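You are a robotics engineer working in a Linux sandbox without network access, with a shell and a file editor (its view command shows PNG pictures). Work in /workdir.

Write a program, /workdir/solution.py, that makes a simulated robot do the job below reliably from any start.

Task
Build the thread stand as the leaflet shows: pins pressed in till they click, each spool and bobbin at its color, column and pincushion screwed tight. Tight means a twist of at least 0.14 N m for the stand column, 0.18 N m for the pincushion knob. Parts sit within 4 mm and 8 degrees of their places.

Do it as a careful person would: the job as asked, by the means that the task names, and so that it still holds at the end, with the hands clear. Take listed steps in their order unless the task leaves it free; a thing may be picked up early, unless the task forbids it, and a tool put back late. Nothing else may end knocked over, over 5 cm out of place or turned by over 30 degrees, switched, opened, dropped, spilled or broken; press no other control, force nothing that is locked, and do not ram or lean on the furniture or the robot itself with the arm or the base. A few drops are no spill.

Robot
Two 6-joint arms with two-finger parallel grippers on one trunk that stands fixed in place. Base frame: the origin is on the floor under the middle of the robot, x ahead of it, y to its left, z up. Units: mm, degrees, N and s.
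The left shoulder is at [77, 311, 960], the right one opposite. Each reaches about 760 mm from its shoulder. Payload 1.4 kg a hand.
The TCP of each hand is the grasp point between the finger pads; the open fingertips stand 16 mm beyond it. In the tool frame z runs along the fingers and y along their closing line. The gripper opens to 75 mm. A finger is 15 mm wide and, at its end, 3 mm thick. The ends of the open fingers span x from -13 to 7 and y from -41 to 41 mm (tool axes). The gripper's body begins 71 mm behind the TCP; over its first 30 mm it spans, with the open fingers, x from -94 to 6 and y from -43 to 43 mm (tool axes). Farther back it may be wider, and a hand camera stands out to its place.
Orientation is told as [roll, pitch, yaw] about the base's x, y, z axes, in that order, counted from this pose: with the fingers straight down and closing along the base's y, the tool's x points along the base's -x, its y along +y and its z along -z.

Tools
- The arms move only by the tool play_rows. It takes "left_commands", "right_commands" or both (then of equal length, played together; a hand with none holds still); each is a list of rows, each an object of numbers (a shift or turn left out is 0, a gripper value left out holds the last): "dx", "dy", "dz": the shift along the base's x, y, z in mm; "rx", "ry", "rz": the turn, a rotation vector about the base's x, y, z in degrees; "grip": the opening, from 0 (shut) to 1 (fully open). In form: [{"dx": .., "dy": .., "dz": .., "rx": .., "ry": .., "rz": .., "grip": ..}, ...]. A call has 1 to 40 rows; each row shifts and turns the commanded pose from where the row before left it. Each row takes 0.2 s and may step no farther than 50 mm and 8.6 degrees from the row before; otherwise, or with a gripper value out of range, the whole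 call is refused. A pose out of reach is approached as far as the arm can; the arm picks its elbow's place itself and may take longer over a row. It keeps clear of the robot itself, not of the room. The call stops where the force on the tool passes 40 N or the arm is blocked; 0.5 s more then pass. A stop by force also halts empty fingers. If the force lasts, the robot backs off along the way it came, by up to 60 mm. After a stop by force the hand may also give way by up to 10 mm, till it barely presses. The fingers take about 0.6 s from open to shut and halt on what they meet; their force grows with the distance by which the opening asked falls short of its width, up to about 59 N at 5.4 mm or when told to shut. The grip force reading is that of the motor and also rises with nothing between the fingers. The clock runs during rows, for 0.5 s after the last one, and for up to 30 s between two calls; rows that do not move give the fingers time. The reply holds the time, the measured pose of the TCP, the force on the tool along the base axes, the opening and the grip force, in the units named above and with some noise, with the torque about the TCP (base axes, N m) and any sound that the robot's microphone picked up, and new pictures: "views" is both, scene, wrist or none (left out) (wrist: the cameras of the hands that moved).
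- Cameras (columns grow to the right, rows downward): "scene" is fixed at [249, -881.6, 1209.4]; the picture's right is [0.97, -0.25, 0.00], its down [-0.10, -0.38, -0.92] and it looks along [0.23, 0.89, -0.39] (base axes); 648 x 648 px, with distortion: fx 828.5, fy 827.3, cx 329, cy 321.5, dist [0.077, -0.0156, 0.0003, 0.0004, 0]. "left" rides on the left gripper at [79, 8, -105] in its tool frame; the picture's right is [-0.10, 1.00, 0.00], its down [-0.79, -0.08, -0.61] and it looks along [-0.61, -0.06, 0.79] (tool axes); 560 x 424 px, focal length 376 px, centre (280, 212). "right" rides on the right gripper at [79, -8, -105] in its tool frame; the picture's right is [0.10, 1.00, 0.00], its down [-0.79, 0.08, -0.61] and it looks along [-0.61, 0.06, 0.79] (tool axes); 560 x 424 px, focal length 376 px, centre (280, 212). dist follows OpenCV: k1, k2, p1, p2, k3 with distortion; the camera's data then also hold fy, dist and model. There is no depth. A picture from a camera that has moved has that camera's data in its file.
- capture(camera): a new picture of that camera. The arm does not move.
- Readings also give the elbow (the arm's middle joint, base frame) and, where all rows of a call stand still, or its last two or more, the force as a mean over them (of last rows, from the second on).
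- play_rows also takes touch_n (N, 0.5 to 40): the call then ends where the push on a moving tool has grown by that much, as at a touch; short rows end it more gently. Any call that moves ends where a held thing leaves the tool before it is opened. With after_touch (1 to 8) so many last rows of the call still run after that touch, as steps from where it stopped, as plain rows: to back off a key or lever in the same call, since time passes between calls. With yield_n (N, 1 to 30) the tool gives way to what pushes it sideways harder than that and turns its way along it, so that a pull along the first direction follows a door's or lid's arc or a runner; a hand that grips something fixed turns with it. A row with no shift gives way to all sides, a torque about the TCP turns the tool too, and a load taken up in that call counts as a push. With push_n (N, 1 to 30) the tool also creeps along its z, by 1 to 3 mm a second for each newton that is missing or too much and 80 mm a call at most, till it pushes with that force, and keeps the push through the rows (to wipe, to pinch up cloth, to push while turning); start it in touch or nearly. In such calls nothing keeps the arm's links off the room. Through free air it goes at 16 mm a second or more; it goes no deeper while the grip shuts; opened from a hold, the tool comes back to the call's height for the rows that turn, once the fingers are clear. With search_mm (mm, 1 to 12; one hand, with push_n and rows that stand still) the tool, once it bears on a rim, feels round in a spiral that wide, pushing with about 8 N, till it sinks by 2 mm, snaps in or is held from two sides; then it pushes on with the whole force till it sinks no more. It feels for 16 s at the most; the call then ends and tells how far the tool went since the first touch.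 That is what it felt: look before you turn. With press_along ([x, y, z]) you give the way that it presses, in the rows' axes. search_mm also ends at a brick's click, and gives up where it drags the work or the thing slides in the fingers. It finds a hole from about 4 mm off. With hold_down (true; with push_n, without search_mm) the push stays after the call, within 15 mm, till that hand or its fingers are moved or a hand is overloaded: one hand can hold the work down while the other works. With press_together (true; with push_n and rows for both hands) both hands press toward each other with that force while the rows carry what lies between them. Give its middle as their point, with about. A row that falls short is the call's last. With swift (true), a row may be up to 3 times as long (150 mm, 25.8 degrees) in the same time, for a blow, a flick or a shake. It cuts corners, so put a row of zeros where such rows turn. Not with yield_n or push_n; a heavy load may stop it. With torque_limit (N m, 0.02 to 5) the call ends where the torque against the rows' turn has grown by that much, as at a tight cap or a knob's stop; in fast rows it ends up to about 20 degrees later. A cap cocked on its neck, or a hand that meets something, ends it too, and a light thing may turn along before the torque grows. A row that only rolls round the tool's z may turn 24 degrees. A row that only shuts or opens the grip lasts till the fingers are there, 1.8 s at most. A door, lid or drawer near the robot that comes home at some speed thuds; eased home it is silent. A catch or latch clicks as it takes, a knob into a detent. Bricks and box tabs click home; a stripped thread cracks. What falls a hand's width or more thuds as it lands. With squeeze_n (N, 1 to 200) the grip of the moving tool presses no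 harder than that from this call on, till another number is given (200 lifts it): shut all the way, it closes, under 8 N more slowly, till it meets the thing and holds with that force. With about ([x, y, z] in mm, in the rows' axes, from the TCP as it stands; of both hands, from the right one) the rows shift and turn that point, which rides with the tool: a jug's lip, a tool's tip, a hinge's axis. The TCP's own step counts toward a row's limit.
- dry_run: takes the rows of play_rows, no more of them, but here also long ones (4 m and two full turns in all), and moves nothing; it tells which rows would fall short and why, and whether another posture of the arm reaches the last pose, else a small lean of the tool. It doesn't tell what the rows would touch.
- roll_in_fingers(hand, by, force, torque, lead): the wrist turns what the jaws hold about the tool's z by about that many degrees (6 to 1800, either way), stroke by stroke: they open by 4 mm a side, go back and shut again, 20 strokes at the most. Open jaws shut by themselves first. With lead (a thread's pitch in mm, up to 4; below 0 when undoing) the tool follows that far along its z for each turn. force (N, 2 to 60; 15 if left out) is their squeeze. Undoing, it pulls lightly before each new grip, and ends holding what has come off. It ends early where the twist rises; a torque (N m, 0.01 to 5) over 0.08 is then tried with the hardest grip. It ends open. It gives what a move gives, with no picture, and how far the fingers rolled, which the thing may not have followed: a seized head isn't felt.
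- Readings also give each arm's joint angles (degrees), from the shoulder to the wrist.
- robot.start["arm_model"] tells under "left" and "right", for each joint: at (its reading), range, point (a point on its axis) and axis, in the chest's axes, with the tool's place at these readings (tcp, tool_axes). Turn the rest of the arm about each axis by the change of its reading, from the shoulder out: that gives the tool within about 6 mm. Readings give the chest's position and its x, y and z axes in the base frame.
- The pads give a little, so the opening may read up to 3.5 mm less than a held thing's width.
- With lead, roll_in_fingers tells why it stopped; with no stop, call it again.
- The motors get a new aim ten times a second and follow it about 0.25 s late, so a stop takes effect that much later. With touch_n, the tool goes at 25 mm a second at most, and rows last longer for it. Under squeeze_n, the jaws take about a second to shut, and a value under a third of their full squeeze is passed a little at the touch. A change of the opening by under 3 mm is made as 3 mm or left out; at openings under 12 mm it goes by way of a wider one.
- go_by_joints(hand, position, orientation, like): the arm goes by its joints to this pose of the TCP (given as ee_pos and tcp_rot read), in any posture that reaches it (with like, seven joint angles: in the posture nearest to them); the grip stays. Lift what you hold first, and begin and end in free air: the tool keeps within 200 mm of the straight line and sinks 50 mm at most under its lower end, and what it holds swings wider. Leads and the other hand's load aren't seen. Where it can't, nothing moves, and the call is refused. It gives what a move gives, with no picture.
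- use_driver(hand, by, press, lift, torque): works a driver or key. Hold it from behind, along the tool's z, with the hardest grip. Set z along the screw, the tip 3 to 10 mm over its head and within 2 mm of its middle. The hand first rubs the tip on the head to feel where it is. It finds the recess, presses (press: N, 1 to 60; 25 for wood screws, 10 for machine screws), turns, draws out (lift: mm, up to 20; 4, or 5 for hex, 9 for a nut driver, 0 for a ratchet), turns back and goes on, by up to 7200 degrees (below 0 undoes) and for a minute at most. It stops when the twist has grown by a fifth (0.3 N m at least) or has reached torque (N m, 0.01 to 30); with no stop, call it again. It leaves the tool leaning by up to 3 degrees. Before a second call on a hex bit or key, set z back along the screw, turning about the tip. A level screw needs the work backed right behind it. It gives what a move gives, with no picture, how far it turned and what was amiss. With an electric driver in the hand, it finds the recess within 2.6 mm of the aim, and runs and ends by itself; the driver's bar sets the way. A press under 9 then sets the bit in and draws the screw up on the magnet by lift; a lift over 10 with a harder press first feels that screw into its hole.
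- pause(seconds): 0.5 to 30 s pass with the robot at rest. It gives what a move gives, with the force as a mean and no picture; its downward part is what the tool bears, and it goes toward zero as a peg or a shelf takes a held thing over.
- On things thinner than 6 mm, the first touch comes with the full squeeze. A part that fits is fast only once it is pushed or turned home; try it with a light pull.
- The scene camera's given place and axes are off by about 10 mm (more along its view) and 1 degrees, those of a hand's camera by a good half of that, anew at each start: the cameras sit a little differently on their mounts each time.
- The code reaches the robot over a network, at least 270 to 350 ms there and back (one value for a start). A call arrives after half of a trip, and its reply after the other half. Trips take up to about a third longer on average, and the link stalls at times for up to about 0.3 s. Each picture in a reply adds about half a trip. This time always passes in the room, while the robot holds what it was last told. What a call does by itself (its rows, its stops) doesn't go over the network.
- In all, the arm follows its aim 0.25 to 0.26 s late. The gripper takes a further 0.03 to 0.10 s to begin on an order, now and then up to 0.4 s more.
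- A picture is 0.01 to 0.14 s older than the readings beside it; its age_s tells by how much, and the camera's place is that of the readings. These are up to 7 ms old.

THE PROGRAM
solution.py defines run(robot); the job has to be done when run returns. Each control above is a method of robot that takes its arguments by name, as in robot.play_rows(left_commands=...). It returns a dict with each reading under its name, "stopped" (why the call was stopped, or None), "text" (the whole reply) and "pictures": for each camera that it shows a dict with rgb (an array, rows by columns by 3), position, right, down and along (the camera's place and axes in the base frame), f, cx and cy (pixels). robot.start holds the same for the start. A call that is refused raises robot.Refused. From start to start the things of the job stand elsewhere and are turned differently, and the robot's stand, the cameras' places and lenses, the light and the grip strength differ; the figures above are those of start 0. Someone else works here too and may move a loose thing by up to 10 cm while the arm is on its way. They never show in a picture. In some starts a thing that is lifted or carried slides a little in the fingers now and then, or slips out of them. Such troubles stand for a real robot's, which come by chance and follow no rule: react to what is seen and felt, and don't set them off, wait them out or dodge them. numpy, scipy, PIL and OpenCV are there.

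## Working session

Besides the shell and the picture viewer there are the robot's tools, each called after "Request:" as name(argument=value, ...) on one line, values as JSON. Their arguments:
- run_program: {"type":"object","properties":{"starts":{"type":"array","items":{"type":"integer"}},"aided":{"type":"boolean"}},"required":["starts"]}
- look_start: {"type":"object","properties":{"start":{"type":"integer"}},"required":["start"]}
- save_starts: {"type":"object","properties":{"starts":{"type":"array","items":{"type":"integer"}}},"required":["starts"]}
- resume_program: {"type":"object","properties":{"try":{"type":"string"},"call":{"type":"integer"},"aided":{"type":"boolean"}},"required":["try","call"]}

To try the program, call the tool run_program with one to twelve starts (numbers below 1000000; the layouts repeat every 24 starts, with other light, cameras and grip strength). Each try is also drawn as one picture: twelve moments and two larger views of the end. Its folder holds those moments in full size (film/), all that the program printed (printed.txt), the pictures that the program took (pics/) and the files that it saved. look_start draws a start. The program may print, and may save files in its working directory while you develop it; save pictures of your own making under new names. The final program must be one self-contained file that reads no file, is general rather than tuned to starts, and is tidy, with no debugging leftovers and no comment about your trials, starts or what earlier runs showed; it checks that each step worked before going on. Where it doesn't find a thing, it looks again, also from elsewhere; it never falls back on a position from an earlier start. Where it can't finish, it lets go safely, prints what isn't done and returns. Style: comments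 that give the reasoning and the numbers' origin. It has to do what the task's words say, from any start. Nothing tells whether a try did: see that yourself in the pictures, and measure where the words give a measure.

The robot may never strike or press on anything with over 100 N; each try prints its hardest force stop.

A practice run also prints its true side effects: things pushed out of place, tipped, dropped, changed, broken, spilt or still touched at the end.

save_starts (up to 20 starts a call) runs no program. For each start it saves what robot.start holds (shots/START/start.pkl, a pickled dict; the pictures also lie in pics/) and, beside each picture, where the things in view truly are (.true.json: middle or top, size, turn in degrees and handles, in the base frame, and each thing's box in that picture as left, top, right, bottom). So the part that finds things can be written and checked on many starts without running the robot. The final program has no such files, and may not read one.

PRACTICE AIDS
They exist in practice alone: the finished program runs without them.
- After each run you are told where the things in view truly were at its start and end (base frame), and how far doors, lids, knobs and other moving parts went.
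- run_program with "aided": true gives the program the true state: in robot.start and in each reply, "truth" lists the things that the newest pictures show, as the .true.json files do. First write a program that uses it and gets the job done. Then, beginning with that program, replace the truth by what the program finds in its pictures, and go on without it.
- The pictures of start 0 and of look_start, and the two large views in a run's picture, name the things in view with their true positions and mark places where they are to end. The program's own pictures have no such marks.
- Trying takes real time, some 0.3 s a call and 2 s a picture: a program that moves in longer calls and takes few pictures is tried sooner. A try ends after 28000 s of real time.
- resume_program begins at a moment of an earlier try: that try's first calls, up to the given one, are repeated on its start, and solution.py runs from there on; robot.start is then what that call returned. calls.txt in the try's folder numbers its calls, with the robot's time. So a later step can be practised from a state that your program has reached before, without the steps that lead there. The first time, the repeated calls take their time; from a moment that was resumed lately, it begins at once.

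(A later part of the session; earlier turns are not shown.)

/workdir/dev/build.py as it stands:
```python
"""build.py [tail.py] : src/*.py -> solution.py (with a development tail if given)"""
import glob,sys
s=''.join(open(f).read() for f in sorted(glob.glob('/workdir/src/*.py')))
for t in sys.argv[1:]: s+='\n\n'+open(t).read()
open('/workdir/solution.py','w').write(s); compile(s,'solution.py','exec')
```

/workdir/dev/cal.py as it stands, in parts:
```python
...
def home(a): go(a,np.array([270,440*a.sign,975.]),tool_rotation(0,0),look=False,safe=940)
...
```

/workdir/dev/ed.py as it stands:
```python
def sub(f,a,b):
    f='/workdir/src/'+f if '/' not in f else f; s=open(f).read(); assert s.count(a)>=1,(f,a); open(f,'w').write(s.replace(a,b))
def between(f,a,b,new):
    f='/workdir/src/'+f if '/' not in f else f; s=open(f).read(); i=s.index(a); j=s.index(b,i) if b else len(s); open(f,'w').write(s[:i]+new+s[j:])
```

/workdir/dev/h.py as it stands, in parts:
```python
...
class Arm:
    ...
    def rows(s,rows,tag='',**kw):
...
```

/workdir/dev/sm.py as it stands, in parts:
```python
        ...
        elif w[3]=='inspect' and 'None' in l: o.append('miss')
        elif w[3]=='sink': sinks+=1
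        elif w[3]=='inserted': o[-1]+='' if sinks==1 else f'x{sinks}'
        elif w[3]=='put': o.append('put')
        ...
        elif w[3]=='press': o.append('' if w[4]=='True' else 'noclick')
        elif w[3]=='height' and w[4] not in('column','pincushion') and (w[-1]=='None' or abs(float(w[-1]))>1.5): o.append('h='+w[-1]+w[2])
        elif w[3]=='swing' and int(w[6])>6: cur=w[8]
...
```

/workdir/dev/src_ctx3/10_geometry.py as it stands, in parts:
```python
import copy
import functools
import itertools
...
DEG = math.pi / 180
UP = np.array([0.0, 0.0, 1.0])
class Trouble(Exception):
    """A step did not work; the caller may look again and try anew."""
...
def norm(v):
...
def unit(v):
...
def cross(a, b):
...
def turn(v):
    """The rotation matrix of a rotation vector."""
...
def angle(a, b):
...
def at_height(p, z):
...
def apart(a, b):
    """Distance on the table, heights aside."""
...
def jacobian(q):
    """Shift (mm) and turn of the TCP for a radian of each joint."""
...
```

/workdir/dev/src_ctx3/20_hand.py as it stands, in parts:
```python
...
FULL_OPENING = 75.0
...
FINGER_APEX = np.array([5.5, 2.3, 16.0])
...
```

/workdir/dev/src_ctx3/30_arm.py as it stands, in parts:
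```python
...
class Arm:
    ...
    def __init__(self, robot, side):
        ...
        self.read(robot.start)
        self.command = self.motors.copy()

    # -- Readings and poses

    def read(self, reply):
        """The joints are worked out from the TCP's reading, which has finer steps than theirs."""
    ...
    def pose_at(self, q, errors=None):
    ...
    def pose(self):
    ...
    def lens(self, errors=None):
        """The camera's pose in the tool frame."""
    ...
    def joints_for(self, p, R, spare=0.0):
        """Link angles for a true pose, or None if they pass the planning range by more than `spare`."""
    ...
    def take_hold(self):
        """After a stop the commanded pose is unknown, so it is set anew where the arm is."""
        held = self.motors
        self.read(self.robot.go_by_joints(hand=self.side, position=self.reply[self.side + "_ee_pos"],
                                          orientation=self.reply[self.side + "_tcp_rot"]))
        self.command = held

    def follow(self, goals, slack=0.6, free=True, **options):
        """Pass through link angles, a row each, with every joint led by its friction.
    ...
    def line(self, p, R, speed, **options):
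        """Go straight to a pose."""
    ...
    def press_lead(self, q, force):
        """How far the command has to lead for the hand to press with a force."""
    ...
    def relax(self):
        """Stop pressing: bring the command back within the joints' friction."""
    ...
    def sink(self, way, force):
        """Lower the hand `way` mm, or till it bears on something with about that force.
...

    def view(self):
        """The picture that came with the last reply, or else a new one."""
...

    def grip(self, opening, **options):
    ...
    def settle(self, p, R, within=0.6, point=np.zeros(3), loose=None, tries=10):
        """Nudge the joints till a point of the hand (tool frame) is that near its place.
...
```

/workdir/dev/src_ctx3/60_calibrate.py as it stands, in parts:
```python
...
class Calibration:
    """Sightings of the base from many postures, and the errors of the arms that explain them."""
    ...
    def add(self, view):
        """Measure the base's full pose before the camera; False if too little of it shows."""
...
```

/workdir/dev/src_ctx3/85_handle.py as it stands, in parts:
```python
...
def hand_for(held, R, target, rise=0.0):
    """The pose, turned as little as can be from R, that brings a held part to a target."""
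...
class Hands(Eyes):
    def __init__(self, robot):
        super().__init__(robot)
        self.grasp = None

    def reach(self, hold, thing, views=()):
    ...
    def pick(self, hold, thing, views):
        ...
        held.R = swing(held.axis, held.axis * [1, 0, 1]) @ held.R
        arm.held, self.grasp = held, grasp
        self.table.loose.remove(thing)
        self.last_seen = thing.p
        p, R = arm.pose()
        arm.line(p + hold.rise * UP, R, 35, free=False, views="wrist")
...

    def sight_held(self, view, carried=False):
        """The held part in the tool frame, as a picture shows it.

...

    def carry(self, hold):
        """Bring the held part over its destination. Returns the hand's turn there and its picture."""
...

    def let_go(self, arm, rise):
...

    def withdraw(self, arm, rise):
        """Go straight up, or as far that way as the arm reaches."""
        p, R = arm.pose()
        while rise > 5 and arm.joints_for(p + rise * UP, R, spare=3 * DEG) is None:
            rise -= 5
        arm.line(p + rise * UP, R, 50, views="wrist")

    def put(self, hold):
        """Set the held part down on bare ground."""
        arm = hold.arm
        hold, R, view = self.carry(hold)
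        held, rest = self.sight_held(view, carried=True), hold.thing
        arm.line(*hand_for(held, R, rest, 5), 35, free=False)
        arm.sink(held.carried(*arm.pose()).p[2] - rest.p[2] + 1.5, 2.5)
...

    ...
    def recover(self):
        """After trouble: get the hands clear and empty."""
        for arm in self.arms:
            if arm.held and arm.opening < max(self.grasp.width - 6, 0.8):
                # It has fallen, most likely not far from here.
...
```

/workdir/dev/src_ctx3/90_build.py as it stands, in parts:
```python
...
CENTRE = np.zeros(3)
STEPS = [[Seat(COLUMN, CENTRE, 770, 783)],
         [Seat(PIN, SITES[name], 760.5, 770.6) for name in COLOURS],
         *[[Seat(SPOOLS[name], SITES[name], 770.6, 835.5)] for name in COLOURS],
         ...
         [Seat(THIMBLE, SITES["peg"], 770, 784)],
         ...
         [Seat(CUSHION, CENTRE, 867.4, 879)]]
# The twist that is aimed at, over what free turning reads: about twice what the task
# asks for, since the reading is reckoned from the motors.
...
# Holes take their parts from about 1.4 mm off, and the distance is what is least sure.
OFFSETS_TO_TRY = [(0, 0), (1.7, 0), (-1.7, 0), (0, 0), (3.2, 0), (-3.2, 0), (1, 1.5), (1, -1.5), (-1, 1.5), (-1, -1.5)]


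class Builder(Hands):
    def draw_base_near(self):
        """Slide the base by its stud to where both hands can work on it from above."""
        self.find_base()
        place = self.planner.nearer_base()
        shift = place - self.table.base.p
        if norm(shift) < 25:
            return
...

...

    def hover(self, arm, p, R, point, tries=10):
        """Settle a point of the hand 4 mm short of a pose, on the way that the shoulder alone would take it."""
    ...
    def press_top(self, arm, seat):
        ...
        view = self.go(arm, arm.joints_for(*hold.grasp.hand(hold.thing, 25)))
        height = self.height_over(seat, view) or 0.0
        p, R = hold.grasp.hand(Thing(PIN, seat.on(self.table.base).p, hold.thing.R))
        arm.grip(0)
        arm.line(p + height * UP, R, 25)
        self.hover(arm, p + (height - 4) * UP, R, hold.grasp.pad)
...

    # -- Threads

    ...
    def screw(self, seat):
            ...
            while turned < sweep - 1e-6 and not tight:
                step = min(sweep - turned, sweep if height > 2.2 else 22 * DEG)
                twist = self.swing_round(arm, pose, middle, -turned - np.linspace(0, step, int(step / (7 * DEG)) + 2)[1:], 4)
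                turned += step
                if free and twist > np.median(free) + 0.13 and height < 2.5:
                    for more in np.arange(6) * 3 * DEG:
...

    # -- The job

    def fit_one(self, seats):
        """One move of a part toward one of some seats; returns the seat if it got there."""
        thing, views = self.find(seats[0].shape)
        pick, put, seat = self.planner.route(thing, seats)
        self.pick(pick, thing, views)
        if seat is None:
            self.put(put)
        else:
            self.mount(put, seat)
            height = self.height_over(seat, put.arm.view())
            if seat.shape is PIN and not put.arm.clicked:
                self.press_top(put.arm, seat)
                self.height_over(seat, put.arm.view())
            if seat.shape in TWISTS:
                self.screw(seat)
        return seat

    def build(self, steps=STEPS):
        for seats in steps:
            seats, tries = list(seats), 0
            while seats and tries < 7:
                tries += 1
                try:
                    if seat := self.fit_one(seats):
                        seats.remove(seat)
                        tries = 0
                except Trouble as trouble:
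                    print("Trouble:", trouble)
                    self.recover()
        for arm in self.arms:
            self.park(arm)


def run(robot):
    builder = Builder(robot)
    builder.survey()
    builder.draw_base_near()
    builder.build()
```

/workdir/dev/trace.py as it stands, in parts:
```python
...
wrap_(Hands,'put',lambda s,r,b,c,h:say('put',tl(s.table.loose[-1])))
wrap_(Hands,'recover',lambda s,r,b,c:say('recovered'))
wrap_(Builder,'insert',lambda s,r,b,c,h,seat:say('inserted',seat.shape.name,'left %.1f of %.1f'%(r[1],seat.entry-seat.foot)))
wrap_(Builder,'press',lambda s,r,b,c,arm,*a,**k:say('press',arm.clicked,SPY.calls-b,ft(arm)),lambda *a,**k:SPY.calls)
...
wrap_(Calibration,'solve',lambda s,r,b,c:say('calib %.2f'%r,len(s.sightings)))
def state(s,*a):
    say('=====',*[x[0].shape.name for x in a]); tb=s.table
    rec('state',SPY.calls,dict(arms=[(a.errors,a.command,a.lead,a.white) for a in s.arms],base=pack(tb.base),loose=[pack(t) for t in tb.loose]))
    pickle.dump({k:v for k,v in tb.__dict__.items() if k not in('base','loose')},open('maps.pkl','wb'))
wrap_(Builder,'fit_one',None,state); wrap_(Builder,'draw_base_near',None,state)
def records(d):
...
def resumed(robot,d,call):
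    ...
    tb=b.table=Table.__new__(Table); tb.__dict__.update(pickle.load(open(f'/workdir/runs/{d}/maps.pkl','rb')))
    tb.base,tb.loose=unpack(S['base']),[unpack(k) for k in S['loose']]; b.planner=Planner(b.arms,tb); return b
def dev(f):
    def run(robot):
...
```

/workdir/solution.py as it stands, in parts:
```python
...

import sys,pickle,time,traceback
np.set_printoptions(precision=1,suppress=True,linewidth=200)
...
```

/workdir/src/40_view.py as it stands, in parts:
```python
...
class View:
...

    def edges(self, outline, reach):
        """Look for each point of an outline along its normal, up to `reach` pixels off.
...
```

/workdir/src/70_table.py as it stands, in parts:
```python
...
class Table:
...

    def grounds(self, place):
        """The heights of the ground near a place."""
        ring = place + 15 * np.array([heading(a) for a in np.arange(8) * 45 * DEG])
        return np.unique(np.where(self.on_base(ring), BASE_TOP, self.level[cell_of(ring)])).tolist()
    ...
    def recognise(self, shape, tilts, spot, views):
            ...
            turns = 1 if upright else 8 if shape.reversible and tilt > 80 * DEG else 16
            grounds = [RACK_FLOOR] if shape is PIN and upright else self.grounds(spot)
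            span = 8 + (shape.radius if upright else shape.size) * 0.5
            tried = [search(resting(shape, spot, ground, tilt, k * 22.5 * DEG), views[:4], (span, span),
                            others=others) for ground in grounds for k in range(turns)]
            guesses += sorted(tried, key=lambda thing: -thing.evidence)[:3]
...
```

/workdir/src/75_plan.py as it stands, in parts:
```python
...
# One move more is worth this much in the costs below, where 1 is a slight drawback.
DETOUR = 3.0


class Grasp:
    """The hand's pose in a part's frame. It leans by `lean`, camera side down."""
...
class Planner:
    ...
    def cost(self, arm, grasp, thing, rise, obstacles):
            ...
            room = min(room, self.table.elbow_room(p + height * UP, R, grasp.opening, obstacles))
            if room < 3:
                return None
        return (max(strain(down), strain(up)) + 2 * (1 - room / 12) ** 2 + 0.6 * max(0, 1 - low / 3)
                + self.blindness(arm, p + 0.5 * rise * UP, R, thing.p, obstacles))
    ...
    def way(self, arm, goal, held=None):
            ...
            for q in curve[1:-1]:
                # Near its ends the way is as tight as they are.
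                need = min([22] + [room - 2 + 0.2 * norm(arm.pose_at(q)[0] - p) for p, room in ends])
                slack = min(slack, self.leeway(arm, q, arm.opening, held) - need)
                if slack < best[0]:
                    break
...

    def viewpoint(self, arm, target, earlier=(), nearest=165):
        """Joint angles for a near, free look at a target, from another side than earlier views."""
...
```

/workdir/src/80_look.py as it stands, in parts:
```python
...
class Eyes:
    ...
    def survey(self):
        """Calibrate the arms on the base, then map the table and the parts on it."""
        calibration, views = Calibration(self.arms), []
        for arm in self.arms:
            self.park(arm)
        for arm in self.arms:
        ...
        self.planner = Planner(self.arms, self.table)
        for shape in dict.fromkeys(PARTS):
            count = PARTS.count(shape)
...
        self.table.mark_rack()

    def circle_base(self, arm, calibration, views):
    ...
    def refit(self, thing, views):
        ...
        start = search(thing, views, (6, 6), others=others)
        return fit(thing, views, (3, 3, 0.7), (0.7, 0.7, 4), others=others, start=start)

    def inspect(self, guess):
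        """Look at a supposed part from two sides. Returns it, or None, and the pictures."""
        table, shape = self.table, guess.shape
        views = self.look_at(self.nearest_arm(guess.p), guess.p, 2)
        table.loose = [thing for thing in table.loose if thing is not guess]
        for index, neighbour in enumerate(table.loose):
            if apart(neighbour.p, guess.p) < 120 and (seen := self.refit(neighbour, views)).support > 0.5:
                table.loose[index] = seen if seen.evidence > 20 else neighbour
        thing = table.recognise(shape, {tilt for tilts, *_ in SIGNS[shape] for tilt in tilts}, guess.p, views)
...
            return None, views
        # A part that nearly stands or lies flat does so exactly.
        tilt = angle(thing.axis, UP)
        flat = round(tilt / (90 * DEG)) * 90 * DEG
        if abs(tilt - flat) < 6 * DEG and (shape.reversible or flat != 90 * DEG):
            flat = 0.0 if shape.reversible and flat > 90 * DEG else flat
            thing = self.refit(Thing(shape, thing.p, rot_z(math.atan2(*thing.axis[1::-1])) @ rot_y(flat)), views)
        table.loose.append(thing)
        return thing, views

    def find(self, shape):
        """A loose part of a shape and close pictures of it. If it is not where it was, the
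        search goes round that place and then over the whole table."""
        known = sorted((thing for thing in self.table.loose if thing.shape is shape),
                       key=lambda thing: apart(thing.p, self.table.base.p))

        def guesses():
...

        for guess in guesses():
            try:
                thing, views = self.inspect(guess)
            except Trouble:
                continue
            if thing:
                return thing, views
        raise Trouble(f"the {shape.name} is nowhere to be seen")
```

```bash
cd /workdir/dev; python - <<'E'
from ed import *
# ---- arm
sub('30_arm.py','''    def view(self):''','''    def rise(self, way):
        """Lift the hand by the shoulder alone, which takes a part off a rim without dragging it."""
        step = np.eye(6)[1] * way / jacobian(self.q)[2, 1]
        self.follow([self.q + step * share for share in (0.2, 0.6, 1)], free=False)

    def view(self):''')
sub('30_arm.py','''        held = self.motors
        self.read(self.robot.go_by_joints(hand=self.side, position=self.reply[self.side + "_ee_pos"],
                                          orientation=self.reply[self.side + "_tcp_rot"]))
        self.command = held
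''','''        self.command = self.motors
        self.read(self.robot.go_by_joints(hand=self.side, position=self.reply[self.side + "_ee_pos"],
                                          orientation=self.reply[self.side + "_tcp_rot"]))
''')
# ---- plan
sub('75_plan.py','''                # Near its ends the way is as tight as they are.
                need = min([22] + [room - 2 + 0.2 * norm(arm.pose_at(q)[0] - p) for p, room in ends])
                slack = min(slack, self.leeway(arm, q, arm.opening, held) - need)
''','''                # Near its ends the way is as tight and as low as they are.
                here = arm.pose_at(q)[0]
                need = min([22] + [room - 2 + 0.2 * norm(here - p) for p, room in ends])
                floor = min([OVERHEAD] + [p[2] - 3 + 0.3 * apart(here, p) for p, _ in ends])
                slack = min(slack, self.leeway(arm, q, arm.opening, held) - need, max(here[2] - floor, -1))
''')
sub('75_plan.py','''DETOUR = 3.0
''','''DETOUR = 3.0
# With the TCP this high, the fingers pass over a spool or the pincushion that has been moved unseen.
OVERHEAD = 835.0
''')
between('75_plan.py','    def viewpoint(',None,'''    def viewpoint(self, arm, target, earlier=(), nearest=170):
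        """Joint angles for a near, free look at a target, from another side than earlier views."""
        def cost(option):
            q, eye = option
            sides = [angle(eye - target, view.eye - target) for view in earlier]
            return (norm(eye - target) / 60 + strain(q) + 0.4 * norm(q - arm.q)
                    + 4 * max(0, 1 - min(sides, default=1) / (45 * DEG))
                    + 2 * self.blindness(arm, *arm.pose_at(q), target, self.table.things()))

        def free(option):
            q = option[0]
            return arm.pose_at(q)[0][2] > OVERHEAD and self.leeway(arm, q, arm.opening, arm.held) > 22

        options = [next(filter(free, distances), None)
                   for distances in aims(arm, target, nearest + np.array([0, 20, 40, 70, 120, 190, 270]),
                                         range(-75, 76, 15), (-12, 0, 15, 30, 45), (0,))]
        if not any(options):
            raise Trouble(f"the {arm.side} arm cannot look there")
        return min(filter(None, options), key=cost)[0]
''')
sub('75_plan.py','''            if room < 3:
                return None
        return (max(strain(down), strain(up)) + 2 * (1 - room / 12) ** 2''','''            if room < 3:
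                return None
        return (max(strain(down), strain(up)) + 4 * (1 - room / 12) ** 2''')
# ---- look
sub('80_look.py','nearest=165','nearest=170')
sub('80_look.py','''        for shape in dict.fromkeys(PARTS):
            count = PARTS.count(shape)
            self.table.loose += self.table.candidates(shape, views, count + 5, undisturbed=True)[:count]
        self.table.mark_rack()
''','''        self.list_parts(views)
        # The pins are too thin to be sure of from afar, and the hands are to work between them.
        pins = [thing.p for thing in self.table.loose if thing.shape is PIN]
        if pins:
            rack = np.median(pins, axis=0)
            self.list_parts(views + self.look_at(self.nearest_arm(rack), rack, 3, 270))
        self.table.mark_rack()

    def list_parts(self, views):
        self.table.loose = []
        for shape in dict.fromkeys(PARTS):
            count = PARTS.count(shape)
            self.table.loose += self.table.candidates(shape, views, count + 5, undisturbed=True)[:count]
''')
sub('80_look.py','return fit(thing, views, (3, 3, 0.7), (0.7, 0.7, 4), others=others, start=start)','return fit(thing, views, (3, 3, 1), (0.7, 0.7, 4), others=others, start=start)')
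between('80_look.py','    def inspect(','    def find(','''    def inspect(self, guess):
        """Look at a supposed part from two sides. Returns it, or None, and the pictures."""
        table, shape = self.table, guess.shape
        if guess not in table.loose:
            table.loose.append(guess)
        views = self.look_at(self.nearest_arm(guess.p), guess.p, 2)
        table.loose.remove(guess)
        for index, neighbour in enumerate(table.loose):
            if apart(neighbour.p, guess.p) < 120 and (seen := self.refit(neighbour, views)).support > 0.55:
                table.loose[index] = seen if seen.evidence > 25 else neighbour
        thing = table.recognise(shape, {tilt for tilts, *_ in SIGNS[shape] for tilt in tilts}, guess.p, views)
        if thing is None or thing.support < 0.45 or thing.evidence < 25 or not table.plausible(thing):
            return None, views
        # A part that nearly stands or lies flat on the ground does so exactly.
        tilt = angle(thing.axis, UP)
        flat = round(tilt / (90 * DEG)) * 90 * DEG
        if abs(tilt - flat) < 6 * DEG and (shape.reversible or flat != 90 * DEG):
            flat = 0.0 if shape.reversible and flat > 90 * DEG else flat
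            rests = [resting(shape, thing.p, ground, flat, math.atan2(*thing.axis[1::-1]))
                     for ground in table.grounds(thing.p, shape, flat)]
            rest = min(rests, key=lambda rest: abs(rest.p[2] - thing.p[2]))
            thing = self.refit(rest, views) if abs(rest.p[2] - thing.p[2]) < 6 else thing
        table.loose.append(thing)
        return thing, views

''')
sub('70_table.py','''    def grounds(self, place):
        """The heights of the ground near a place."""
''','''    def grounds(self, place, shape=None, tilt=0.0):
        """The heights that a thing may rest on near a place. A pin stands only in its rack."""
        if shape is PIN and math.sin(tilt) < 0.1:
            return [RACK_FLOOR]
''')
sub('70_table.py','''            grounds = [RACK_FLOOR] if shape is PIN and upright else self.grounds(spot)
''','')
sub('70_table.py','others=others) for ground in grounds for k in range(turns)]','others=others) for ground in self.grounds(spot, shape, tilt) for k in range(turns)]')
sub('80_look.py','''        for guess in guesses():
            try:
                thing, views = self.inspect(guess)
            except Trouble:
                continue
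            if thing:
''','''        for guess in guesses():
            thing, views = self.inspect(guess)
            if thing:
''')
# ---- handle
sub('85_handle.py','''        self.grasp = None
''','''        # The grasp in use, and how the part sat in it when that was last known well.
        self.grasp = self.gripped = None
''')
sub('85_handle.py','''        arm.held, self.grasp = held, grasp
        self.table.loose.remove(thing)
        self.last_seen = thing.p
''','''        arm.held, self.gripped, self.grasp = held, held, grasp
        self.table.loose.remove(thing)
''')
between('85_handle.py','    def sight_held(','    def carry(','''    def has_dropped(self, arm):
        return arm.opening < max(self.grasp.width - 6, 0.8)

    def sight_held(self, view, carried=False):
        """Bring the held part's pose in the tool frame up to date with a picture, and return it.

        One picture tells little of its distance, so that stays near what was known before.
        After a carry, or if it fits badly, it may have slid down or tipped.
        """
        arm, (p, R) = view.arm, view.tool
        guess, pivot = self.gripped.carried(p, R), p + R @ self.grasp.pad
        if self.has_dropped(arm):
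            raise Trouble(f"the {guess.shape.name} has slipped out of the fingers")

        def fitted(thing, start=None):
            return fit(thing, [view], (0.6, 0.6, 1.5), (2, 2, 2), (6, 4, 3, 2), pivot=pivot, start=start)

        def slid(thing):
            """The thing slid to where its foot's outline fits clearly better, if there is such a place."""
            outline, slides = thing.outline(view), np.outer(np.arange(-28, 21) / 2, UP)
            foot = (outline[0] - thing.at(0)) @ thing.axis < 4
            scores = view.match([column[foot] for column in outline],
                                view.project(thing.at(0) + slides) - view.project(thing.at(0))).sum(0) / max(foot.sum(), 1)
            clearly = scores.max() > max(0.35, scores[26:31].max() + 0.2)
            return thing.carried(slides[scores.argmax()], np.eye(3)) if clearly else thing

        seen = steady = fitted(guess, arm.held.carried(p, R))
        if carried and (lower := slid(steady)) is not steady:
            seen = max(fitted(lower), steady, key=lambda thing: thing.support - 0.05 * (thing is steady))
        if seen.support < 0.5:
            # It swings freely about the line between the pads, and rocks a little across it.
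            tipped = [slid(guess.relative(pivot, np.eye(3)).carried(pivot, turn(R @ [rock, tilt, 0] * DEG)))
                      for tilt in range(-42, 43, 6) for rock in (-6, -3, 0, 3, 6)]
            tipped.sort(key=lambda thing: -view.agreement(thing.outline(view)))
            seen = max([seen, *map(fitted, tipped[:8])], key=lambda thing: thing.support + 0.15 * (thing is seen))
        if seen.support < 0.3:
            raise Trouble(f"the {guess.shape.name} does not show between the fingers")
        arm.held = seen.relative(p, R)
        if seen is not steady:
            self.gripped = arm.held
        return arm.held

    def bears_at(self, view, z):
        """The held part's foot rests at a known height: that tells how far along the camera's sight it is."""
        arm, (p, R) = view.arm, view.tool
        foot = p + R @ arm.held.at(0)
        shift = (foot - view.eye) * (z - foot[2]) / (foot[2] - view.eye[2])
        if abs(shift[2]) > 6:
            raise Trouble(f"the {arm.held.shape.name} does not come down where it should")
        arm.held = self.gripped = arm.held.carried(shift @ R, np.eye(3))

''')
sub('40_view.py','''    def edges(self''','''    def agreement(self, outline):
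        return self.match(outline, np.zeros((1, 2))).sum()

    def edges(self''')
sub('85_handle.py','''        held, rest = self.sight_held(view, carried=True), hold.thing
''','''        # A part that the picture does not show is still set down, by what was known of it.
        with contextlib.suppress(Trouble):
            self.sight_held(view, carried=True)
        held, rest = arm.held, hold.thing
        if self.has_dropped(arm):
            raise Trouble(f"the {held.shape.name} has slipped out of the fingers")
''')
sub('10_geometry.py','import copy\n','import contextlib\nimport copy\n')
sub('85_handle.py','if arm.held and arm.opening < max(self.grasp.width - 6, 0.8):','if arm.held and self.has_dropped(arm):')
# ---- build
between('90_build.py','STEPS = ','# The twist','''STEPS = [[Seat(COLUMN, CENTRE, 772, 785)],
         [Seat(PIN, SITES[name], 760.5, 772.1) for name in COLOURS],
         *[[Seat(SPOOLS[name], SITES[name], 772.1, 835.5)] for name in COLOURS],
         *[[Seat(BOBBINS[name], SITES[name], 817.1, 835.5)] for name in COLOURS],
         [Seat(THIMBLE, SITES["peg"], 771.5, 785.5)],
         [Seat(DISH, CENTRE, 867, 881.3)],
         [Seat(CUSHION, CENTRE, 870.5, 881.3)]]
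# These parts go in only a few mm by their weight; so much shows that they have. For the others it is 4.5.
SHORT_ENTRIES = {PIN: 1.1, COLUMN: 3.0, CUSHION: 2.5}
''')
sub('90_build.py','''OFFSETS_TO_TRY = [(0, 0), (1.7, 0), (-1.7, 0), (0, 0), (3.2, 0), (-3.2, 0), (1, 1.5), (1, -1.5), (-1, 1.5), (-1, -1.5)]''','''OFFSETS_TO_TRY = [(0, 0), (0, 0), (1.7, 0), (-1.7, 0), (0, 0), (0, 1.5), (0, -1.5), (3.2, 0), (-3.2, 0)]''')
sub('90_build.py','''class Builder(Hands):
''','''class Builder(Hands):
    def __init__(self, robot):
        super().__init__(robot)
        # The parts on the base by their seats, and the seats whose parts are fully home.
        self.mounted, self.done = {}, set()

''')
between('90_build.py','    def hover(','    # -- Threads','''    def hover(self, arm, p, R, point, gap=4, within=0.55, tries=10):
        """Settle a point of the hand a gap short of a pose, on the way that the shoulder alone would take it."""
        slopes = jacobian(arm.q)
        down = unit(slopes[:3, 1] + cross(slopes[3:, 1], R @ point))
        return arm.settle(p + gap * down / down[2], R, within, point, loose=down, tries=tries)

    def aim(self, arm, seat, R, carried=False):
        """Look at the held part and the base. Returns the hand's pose that puts the one on the
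        other's seat, and how far above that it is."""
        view = arm.view()
        held, target = self.sight_held(view, carried), seat.on(self.sight_base(view))
        return *hand_for(held, R, target), held.carried(*view.tool).at(0)[2] - target.at(0)[2]

    def sink_and_look(self, arm, seat, R, way):
        """Returns how far the held part's foot gets below the rim that it is to pass."""
        arm.sink(way, 3.5)
        return seat.entry - seat.foot - self.aim(arm, seat, R)[2]

    def feel_rim(self, arm, seat, p, R):
        """Set the part down beside its hole. That touch tells its distance, which a picture hardly does."""
        travel, things = seat.entry - seat.foot, self.table.fitted()
        p = max((p + travel * UP + side * R[:, 1] for side in (-7.5, 7.5)),
                key=lambda p: self.table.elbow_room(p, R, arm.opening, things, 25))
        arm.line(p + 10 * UP, R, 25, free=False)
        self.hover(arm, p, R, arm.held.at(0), gap=8, within=1.4, tries=4)
        self.bears_at(arm, self.sink_and_look(arm, seat, R, arm.pose()[0][2] - p[2] + 7))
        arm.rise(5)

    def insert(self, hold, seat):
        """Start the held part into its hole or onto its spike. Returns the hand's pose for seating it."""
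        arm, travel = hold.arm, seat.entry - seat.foot
        hold, R, view = self.carry(hold)
        if apart(seat.on(self.sight_base(view)).p, hold.thing.p) > 10:
            hold = self.planner.seated(arm, self.grasp, seat)
            if hold is None:
                raise Trouble("the base has been moved out of reach")
            hold, R, view = self.carry(hold)
        p, R, _ = self.aim(arm, seat, R, carried=True)
        felt, enough = seat.shape in SHORT_ENTRIES, SHORT_ENTRIES.get(seat.shape, 4.5)
        if felt:
            self.feel_rim(arm, seat, p, R)
        for along, sideways in OFFSETS_TO_TRY:
            arm.line(p + (travel + 7) * UP, R, 25, free=False, views="wrist")
            p, R, above = self.aim(arm, seat, R)
            for _ in range(3):
                rim = p + travel * UP + along * unit(at_height(-R[:, 0], 0)) + sideways * R[:, 1]
                if self.hover(arm, rim, R, arm.held.at(0), tries=0) < 0.7:
                    break
                self.hover(arm, rim, R, arm.held.at(0))
                p, R, above = self.aim(arm, seat, R)
            depth = self.sink_and_look(arm, seat, R, above - travel + enough + 3)
            if depth > enough:
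                return self.aim(arm, seat, R)[:2]
            if not felt:
                self.bears_at(arm, depth)
                felt = True
            arm.rise(5)
        raise Trouble(f"the {seat.shape.name} does not go into its place")

    def press(self, arm, p, R, point):
        """Press on at a pose, harder and harder, till a click is heard. Push fits take up to about 25 N."""
        q = arm.joints_for(p, R, spare=4 * DEG)
        if q is None:
            raise Trouble(f"the {arm.side} arm cannot press there")
        arm.clicked = False
        for force in range(3, 28, 3):
            arm.follow([q + arm.press_lead(q, -force * UP)], free=False)
            here, turned = arm.pose()
            if arm.clicked:
                break
            if apart(here + turned @ point, p + R @ point) > 6:
                arm.relax()
                raise Trouble("the hand skids while it presses")
        return arm.clicked

    def press_top(self, seat, height):
        """Press a started pin home with the shut fingers' ends, for when it slides in their grip."""
        holds = [self.planner.seated(arm, Grasp(PIN, lean * DEG, PIN.height, FINGER_APEX[2]), seat)
                 for arm in self.arms for lean in range(0, 25, 6)]
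        hold = min(filter(None, holds), key=lambda hold: hold.cost + 9 * hold.grasp.lean, default=None)
        if hold is None:
            raise Trouble("the pin's top is out of reach")
        arm, self.grasp = hold.arm, hold.grasp
        arm.grip(0)
        base = self.sight_base(self.go(arm, arm.joints_for(*hold.grasp.hand(hold.thing, hold.rise))))
        p, R = hold.grasp.hand(Thing(PIN, seat.on(base).p, hold.thing.R))
        arm.line(p + (height + 8) * UP, R, 25)
        self.hover(arm, p + height * UP, R, hold.grasp.pad, gap=6)
        arm.sink(10, 3)
        self.press(arm, p, R, hold.grasp.pad)
        self.let_go(arm, 30)
        return arm.view()

    def mount(self, hold, seat):
        """Bring the held part as far home as it goes, and let go of it."""
        arm, shape = hold.arm, seat.shape
        p, R = self.insert(hold, seat)
        if shape is PIN:
            self.press(arm, p, R, arm.held.at(0))
        else:
            if arm.pose()[0][2] - p[2] > 12:
                arm.line(p + 3 * UP, R, 25, free=False)
            arm.sink(arm.pose()[0][2] - p[2] + 1, 3 if shape in TWISTS else 2)
        self.mounted[seat] = seat.part()
        self.table.base.shape.parts.append(self.mounted[seat])
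        self.let_go(arm, hold.rise)
        return arm.view()

    # -- Checking

    def height_over(self, seat, view):
        """How far over its seat a picture shows a part on the base; None if it does not show it."""
        base = self.sight_base(view)
        target = seat.on(base)
        others = [base] + [part.carried(base.p, base.R) for part in base.shape.parts if part is not self.mounted[seat]]
        start = max((target.carried(height * UP, np.eye(3)) for height in np.arange(-1, seat.entry - seat.foot + 2)),
                    key=lambda thing: view.agreement(thing.outline(view, others)))
        seen = fit(start, [view], (0.4, 0.4, 1), (2, 2, 1), others=others)
        return seen.p[2] - target.p[2] if seen.support > 0.42 and seen.evidence > 15 else None

    def check(self, seat, views):
        """How far over its seat a part is. It is looked for from several sides before it counts as lost."""
        views, place = list(views), seat.on(self.table.base).p
        arm = views[-1].arm if views else self.nearest_arm(place)
        for index in range(len(views) + 3):
            if index == len(views):
                views.append(self.go(arm, self.planner.viewpoint(arm, place, views, 200)))
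            with contextlib.suppress(Trouble):
                if (height := self.height_over(seat, views[index])) is not None:
                    return height
        self.find_base()
        if apart(seat.on(self.table.base).p, place) > 15:
            return self.check(seat, [])
        self.table.base.shape.parts.remove(self.mounted.pop(seat))
        self.done.discard(seat)
        raise Trouble(f"the {seat.shape.name} is not in its place")

''')
sub('85_handle.py','''    def bears_at(self, view, z):
        """The held part's foot rests at a known height: that tells how far along the camera's sight it is."""
        arm, (p, R) = view.arm, view.tool
        foot = p + R @ arm.held.at(0)
        shift = (foot - view.eye) * (z - foot[2]) / (foot[2] - view.eye[2])
        if abs(shift[2]) > 6:
            raise Trouble(f"the {arm.held.shape.name} does not come down where it should")
        arm.held = self.gripped = arm.held.carried(shift @ R, np.eye(3))
''','''    def bears_at(self, arm, depth):
        """The held part rests on a rim, yet seems that far below it: so it is nearer along the camera's sight."""
        if abs(depth) > 6:
            raise Trouble(f"the {arm.held.shape.name} does not come down where it should")
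        sight = arm.held.at(0) - arm.lens()[0]
        arm.held = self.gripped = arm.held.carried(sight * depth / (arm.pose()[1] @ sight)[2], np.eye(3))
''')
sub('90_build.py','''            height = self.height_over(seat, view)
            if height is None:
                raise Trouble(f"the {seat.shape.name} is not on its stud")
''','''            height = self.height_over(seat, view)
            if height is None:
                raise Trouble(f"the {seat.shape.name} does not show on its stud")
''')
sub('90_build.py','step = min(sweep - turned, sweep if height > 2.2 else 22 * DEG)','step = min(sweep - turned, sweep if height > 3 else 33 * DEG)')
sub('90_build.py','if free and twist > np.median(free) + 0.13 and height < 2.5:','if free and twist > np.median(free) + 0.13 and height < 4:')
between('90_build.py','    # -- The job',None,'''    # -- The job

    def advance(self, seats):
        """One move of a part toward one of some seats, and all that it then takes to get it home."""
        seat, views = next((seat for seat in seats if seat in self.mounted), None), []
        if seat is None:
            thing, views = self.find(seats[0].shape)
            pick, put, seat = self.planner.route(thing, seats)
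            self.pick(pick, thing, views)
            if seat is None:
                return self.put(put)
            views = [self.mount(put, seat)]
        height = self.check(seat, views)
        if seat.shape is PIN and not (views and views[0].arm.clicked and height < 4):
            height = self.check(seat, [self.press_top(seat, height)])
        if seat.shape in TWISTS:
            self.screw(seat)
        elif height > 4:
            raise Trouble(f"the {seat.shape.name} is {height:.0f} mm short of its place")
        self.done.add(seat)

    def persist(self, step, *arguments, tries=4):
        """Do a step; after trouble, get the hands clear and try it anew."""
        for _ in range(tries):
            try:
                if self.planner:
                    self.recover()
                return step(*arguments)
            except (Trouble, self.refused) as trouble:
                print("Trouble:", trouble)
        raise Trouble("too much went wrong")

    def build(self, steps):
        for seats in steps:
            # A part may be set down twice on its way.
            for _ in range(5 * len(seats)):
                if free := [seat for seat in seats if seat not in self.done]:
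                    self.persist(self.advance, free, tries=6)
            if not self.done.issuperset(seats):
                raise Trouble(f"the {seats[0].shape.name} did not get to its place")

    def audit(self):
        """Look the whole stand over. The pins are hidden by now, but the spools stand on them."""
        middle = at_height(self.table.base.p, 825)
        views = [view for arm in self.arms for view in self.look_at(arm, middle, 2, 270)]
        for seat in [seat for seat in self.mounted if seat.shape is not PIN]:
            self.check(seat, views)

    def finish(self):
        """Leave the hands empty and clear of everything."""
        for arm in self.arms:
            arm.grip(FULL_OPENING)
            self.park(arm)


def run(robot):
    builder = Builder(robot)
    try:
        builder.persist(builder.survey)
        builder.persist(builder.draw_base_near)
        for _ in range(2):
            builder.build(STEPS)
            builder.persist(builder.audit)
            if all(builder.done.issuperset(seats) for seats in STEPS):
                break
    except Trouble as trouble:
        print("Giving up:", trouble)
    with contextlib.suppress(Trouble):
        builder.persist(builder.finish)
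    missing = [seat.shape.name for seats in STEPS for seat in seats if seat not in builder.done]
    print("Not done: " + ", ".join(missing) if missing else "The thread stand is built.")
''')
sub('90_build.py','''        self.mounted, self.done = {}, set()
''','''        self.mounted, self.done = {}, set()
        self.refused = robot.Refused
''')
sub('80_look.py','''        calibration, views = Calibration(self.arms), []
''','''        calibration, views = Calibration(self.arms), []
        self.table = self.planner = None
''')
E
grep -n "def recover" -A16 ../src/85_handle.py
```

```text
167:    def recover(self):
168-        """After trouble: get the hands clear and empty."""
169-        for arm in self.arms:
170-            if arm.held and self.has_dropped(arm):
171-                # It has fallen, most likely not far from here.
172-                self.table.loose.append(resting(arm.held.shape, arm.pose()[0], TABLE))
173-                arm.held = None
174-            for _ in range(4):
175-                if self.planner.leeway(arm, arm.q, arm.opening, arm.held) < 10:
176-                    self.withdraw(arm, 30)
177-            if arm.held:
178-                self.put_aside(arm)
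```

```bash
cd /workdir/dev; python - <<'E'
from ed import *
between('85_handle.py','    def withdraw(','    def put(','''    def withdraw(self, arm, rise):
        """Go straight up as far as the arm reaches, and the rest by the shoulder."""
        (p, R), straight = arm.pose(), rise
        while straight > 5 and arm.joints_for(p + straight * UP, R, spare=3 * DEG) is None:
            straight -= 5
        if straight > 5:
            arm.line(p + straight * UP, R, 50, views="wrist")
        if straight < rise:
            arm.rise(rise - straight)

''')
T='./trace.py'
sub(T,"wrap_(Builder,'insert',lambda s,r,b,c,h,seat:say('inserted',seat.shape.name,'left %.1f of %.1f'%(r[1],seat.entry-seat.foot)))","""wrap_(Builder,'insert',lambda s,r,b,c,h,seat:say('inserted',seat.shape.name))
def tru(arm):
    if not arm.held or not arm.reply.get('truth'): return ''
    t=arm.held.carried(*arm.pose()); L=[x for x in arm.reply['truth'] if x['name']==TN[t.shape.name.split()[-1]] and norm(x['centre']-t.p)<25]
    return 'bel %.1f true %s t%s'%(t.at(0)[2],L[0]['foot_top_z'][0],L[0]['tilt']) if L else ''
wrap_(Builder,'sink_and_look',lambda s,r,b,c,arm,seat,R,way:say('  depth %.1f'%r,tru(arm)))
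wrap_(Hands,'bears_at',lambda s,r,b,c,arm,d:say('  bears',arm.held.shape.name,'%.1f'%d))
wrap_(Builder,'check',lambda s,r,b,c,seat,v:say('checked',seat.shape.name,'%.1f'%r,'looks',SPY.pics-b),lambda *a:SPY.pics)
wrap_(Builder,'press_top',lambda s,r,b,c,*a:say('pressed top'))
def _sent(s,r,b,c,*a,**k):
    rec('send',SPY.calls,SPY.t,s.side,s.command,s.motors,s.lead.copy(),s.reply[s.side+'_contact_force'],s.reply[s.side+'_torque'],sys._getframe(2).f_code.co_name)
    if sys._getframe(3).f_code.co_name=='press':
        L=sys._getframe(3).f_locals; h,t=s.pose(); say('    push',L['force'],h+t@L['point']-L['p']-L['R']@L['point'],turn_of(t@L['R'].T)/DEG,ft(s))
wrap_(Arm,'send',_sent)""")
sub(T,"wrap_(Hands,'recover',lambda s,r,b,c:say('recovered'))\n","")
sub(T,"dict(arms=[(a.errors,a.command,a.lead,a.white) for a in s.arms],","dict(mounted=[SEATS.index(x) for x in s.mounted],done=[SEATS.index(x) for x in s.done],arms=[(a.errors,a.command,a.lead,a.white) for a in s.arms],")
sub(T,"def state(s,*a):","SEATS=[x for seats in STEPS for x in seats]\ndef state(s,*a):")
sub(T,"wrap_(Builder,'fit_one',None,state);","wrap_(Builder,'advance',None,state); wrap_(Builder,'audit',None,state);")
sub(T,"b.planner=Planner(b.arms,tb); return b","b.planner=Planner(b.arms,tb)\n    b.mounted={SEATS[i]:p for i,p in zip(S['mounted'],tb.base.shape.parts[2:])}; b.done={SEATS[i] for i in S['done']}; return b")
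sub(T,"def dev(f):","""def onward(b,steps,limit=3600,tries=3):
    \"\"\"build, going on past failed steps\"\"\"
    for seats in steps:
        sh=seats[0].shape; site=seats[0].site
        if SPY.t>limit: return
        if sh not in(PIN,COLUMN,THIMBLE) and not any(x.shape in(PIN,COLUMN) and apart(x.site,site)<1 for x in b.done): continue
        if 'bobbin' in sh.name and not any('spool' in x.shape.name and apart(x.site,site)<1 for x in b.done): continue
        try:
            for _ in range(4*len(seats)):
                if free:=[x for x in seats if x not in b.done]: b.persist(b.advance,free,tries=tries)
        except Trouble: say('GAVE UP',sh.name)
def dev(f):""")
sub('./sm.py',"elif w[3]=='sink': sinks+=1","elif w[3]=='depth': sinks+=1\n        elif w[3]=='GAVE': o.append('GAVEUP')\n        elif w[3]=='pressed': o.append('top')\n        elif w[3]=='checked' and int(w[-1])>0: o.append('looks'+w[-1])")
sub('./sm.py',"elif w[3]=='inserted': o[-1]+='' if sinks==1 else f'x{sinks}'","elif w[3]=='inserted': sinks-=w[4] in('pin','column','pincushion'); o[-1]+='' if sinks==1 else f'x{sinks}'")
sub('./sm.py',"and (w[-1]=='None' or abs(float(w[-1]))>1.5)","and w[-1]!='None' and abs(float(w[-1]))>1.5")
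E
cat > y1.py <<'E'
@dev
def run(robot):
    b=Builder(robot); b.persist(b.survey,tries=2); b.persist(b.draw_base_near,tries=2)
    import os
    if os.getcwd().endswith('start33'):
        rng=np.random.default_rng(0); out=[]
        for arm in b.arms:
            b.park(b.arms[0]); b.park(b.arms[1]); n=0
            while n<500:
                q=rng.uniform(JOINT_LOW,JOINT_HIGH); p,R=forward(arm.root,q)
                if not(220<p[0]<650 and 755<p[2]<1020 and -150<p[1]*arm.sign<600 and R[2,2]<-.25): continue
                n+=1; p0,R0=forward(arm.root,arm.command); rows=[]
                for s in np.linspace(0,1,7)[1:]:
                    p1,R1=forward(arm.root,arm.command+(q-arm.command)*s); rows.append(dict(zip(ROW_KEYS,np.r_[p1-p0,turn_of(R1@R0.T)/DEG].tolist()))); p0,R0=p1,R1
                try: r=robot.r.dry_run(**{arm.side+'_commands':rows})['text']
                except robot.Refused as e: r='REFUSED '+str(e)
                out.append((arm.side,arm.command,q,r))
        pickle.dump(out,open('dry.pkl','wb')); return
    onward(b,[STEPS[0],STEPS[1][:3],STEPS[2],STEPS[3],STEPS[7],STEPS[8],STEPS[-3],STEPS[-2],STEPS[-1]],1500)
    b.persist(b.audit); b.persist(b.finish)
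E
cd ..; python dev/build.py dev/trace.py dev/y1.py; python -m pyflakes solution.py 2>&1 | head
```

```text
python3.13: No module named pyflakes
```

```bash
cd /workdir; cat > dev/lint.py <<'E'
"""undefined / unused names in solution.py"""
import ast,builtins,symtable,re,sys
s=open('/workdir/solution.py').read(); top=symtable.symtable(s,'s','exec'); G={x.get_name() for x in top.get_symbols() if x.is_assigned() or x.is_imported() or x.is_namespace()}|set(dir(builtins))
def walk(t):
    for x in t.get_symbols():
        if x.is_global() and x.is_referenced() and x.get_name() not in G: print('undefined',x.get_name(),'in',t.get_name())
        if t.get_type()=='function' and x.is_local() and not x.is_referenced() and not x.get_name().startswith(('_','.')) and x.get_name()!='self' and not any(x.get_name() in c.get_identifiers() for c in t.get_children()) and t.get_lineno()<s[:s.find('import sys,pickle')].count('\n'): print('unused',x.get_name(),'in',t.get_name())
    for c in t.get_children(): walk(c)
walk(top); T=ast.parse(s); defs={n.name for n in ast.walk(T) if isinstance(n,(ast.FunctionDef,ast.ClassDef))}|{n.attr for n in ast.walk(T) if isinstance(n,ast.Attribute) and isinstance(n.ctx,ast.Store)}
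for n in ast.walk(T):
    if isinstance(n,ast.Attribute) and isinstance(n.value,ast.Name) and n.value.id in('self','arm','table','view','builder','hold','seat','grasp') and n.attr not in defs and not n.attr.startswith('__'): print('attr?',n.value.id,n.attr)
core=s[:s.find('import sys,pickle')]
for name in sorted((defs|G)-set(dir(builtins))):
    if len(re.findall(r'\b'+name+r'\b',core))==1 and name!='run': print('once',name)
E
python dev/lint.py
```

```text
unused opening in hand_corners
unused step in rise
unused marks in paced
unused plain in edge_maps
unused slanted in edge_maps
unused x in place
unused z in place
unused side in place
unused clear in outline
unused clear in outline
unused height in mirrored
unused x in split
unused others in recognise
unused turns in recognise
unused span in recognise
unused views in candidates
unused count in candidates
unused heights in grasps_of
unused depths in grasps_of
unused ray in aims
unused R in aims
unused q in aims
unused thing in obstacles
unused tilt in route
unused finish in moves
unused last in moves
unused free in viewpoint
unused robot in __init__
unused arm in overview
unused place in put_aside
unused axis_point in swing_round
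unused push in swing_round
unused p in swing_round
unused R in swing_round
unused middle in audit
once Refused
once map_coordinates
once say
once time
```

```bash
cd /workdir; sed -i '/^from scipy.ndimage import map_coordinates/d' src/10_geometry.py; sed -i "/print('unused'/d" dev/lint.py; python dev/build.py dev/trace.py dev/y1.py
```

```text
(no output)
```

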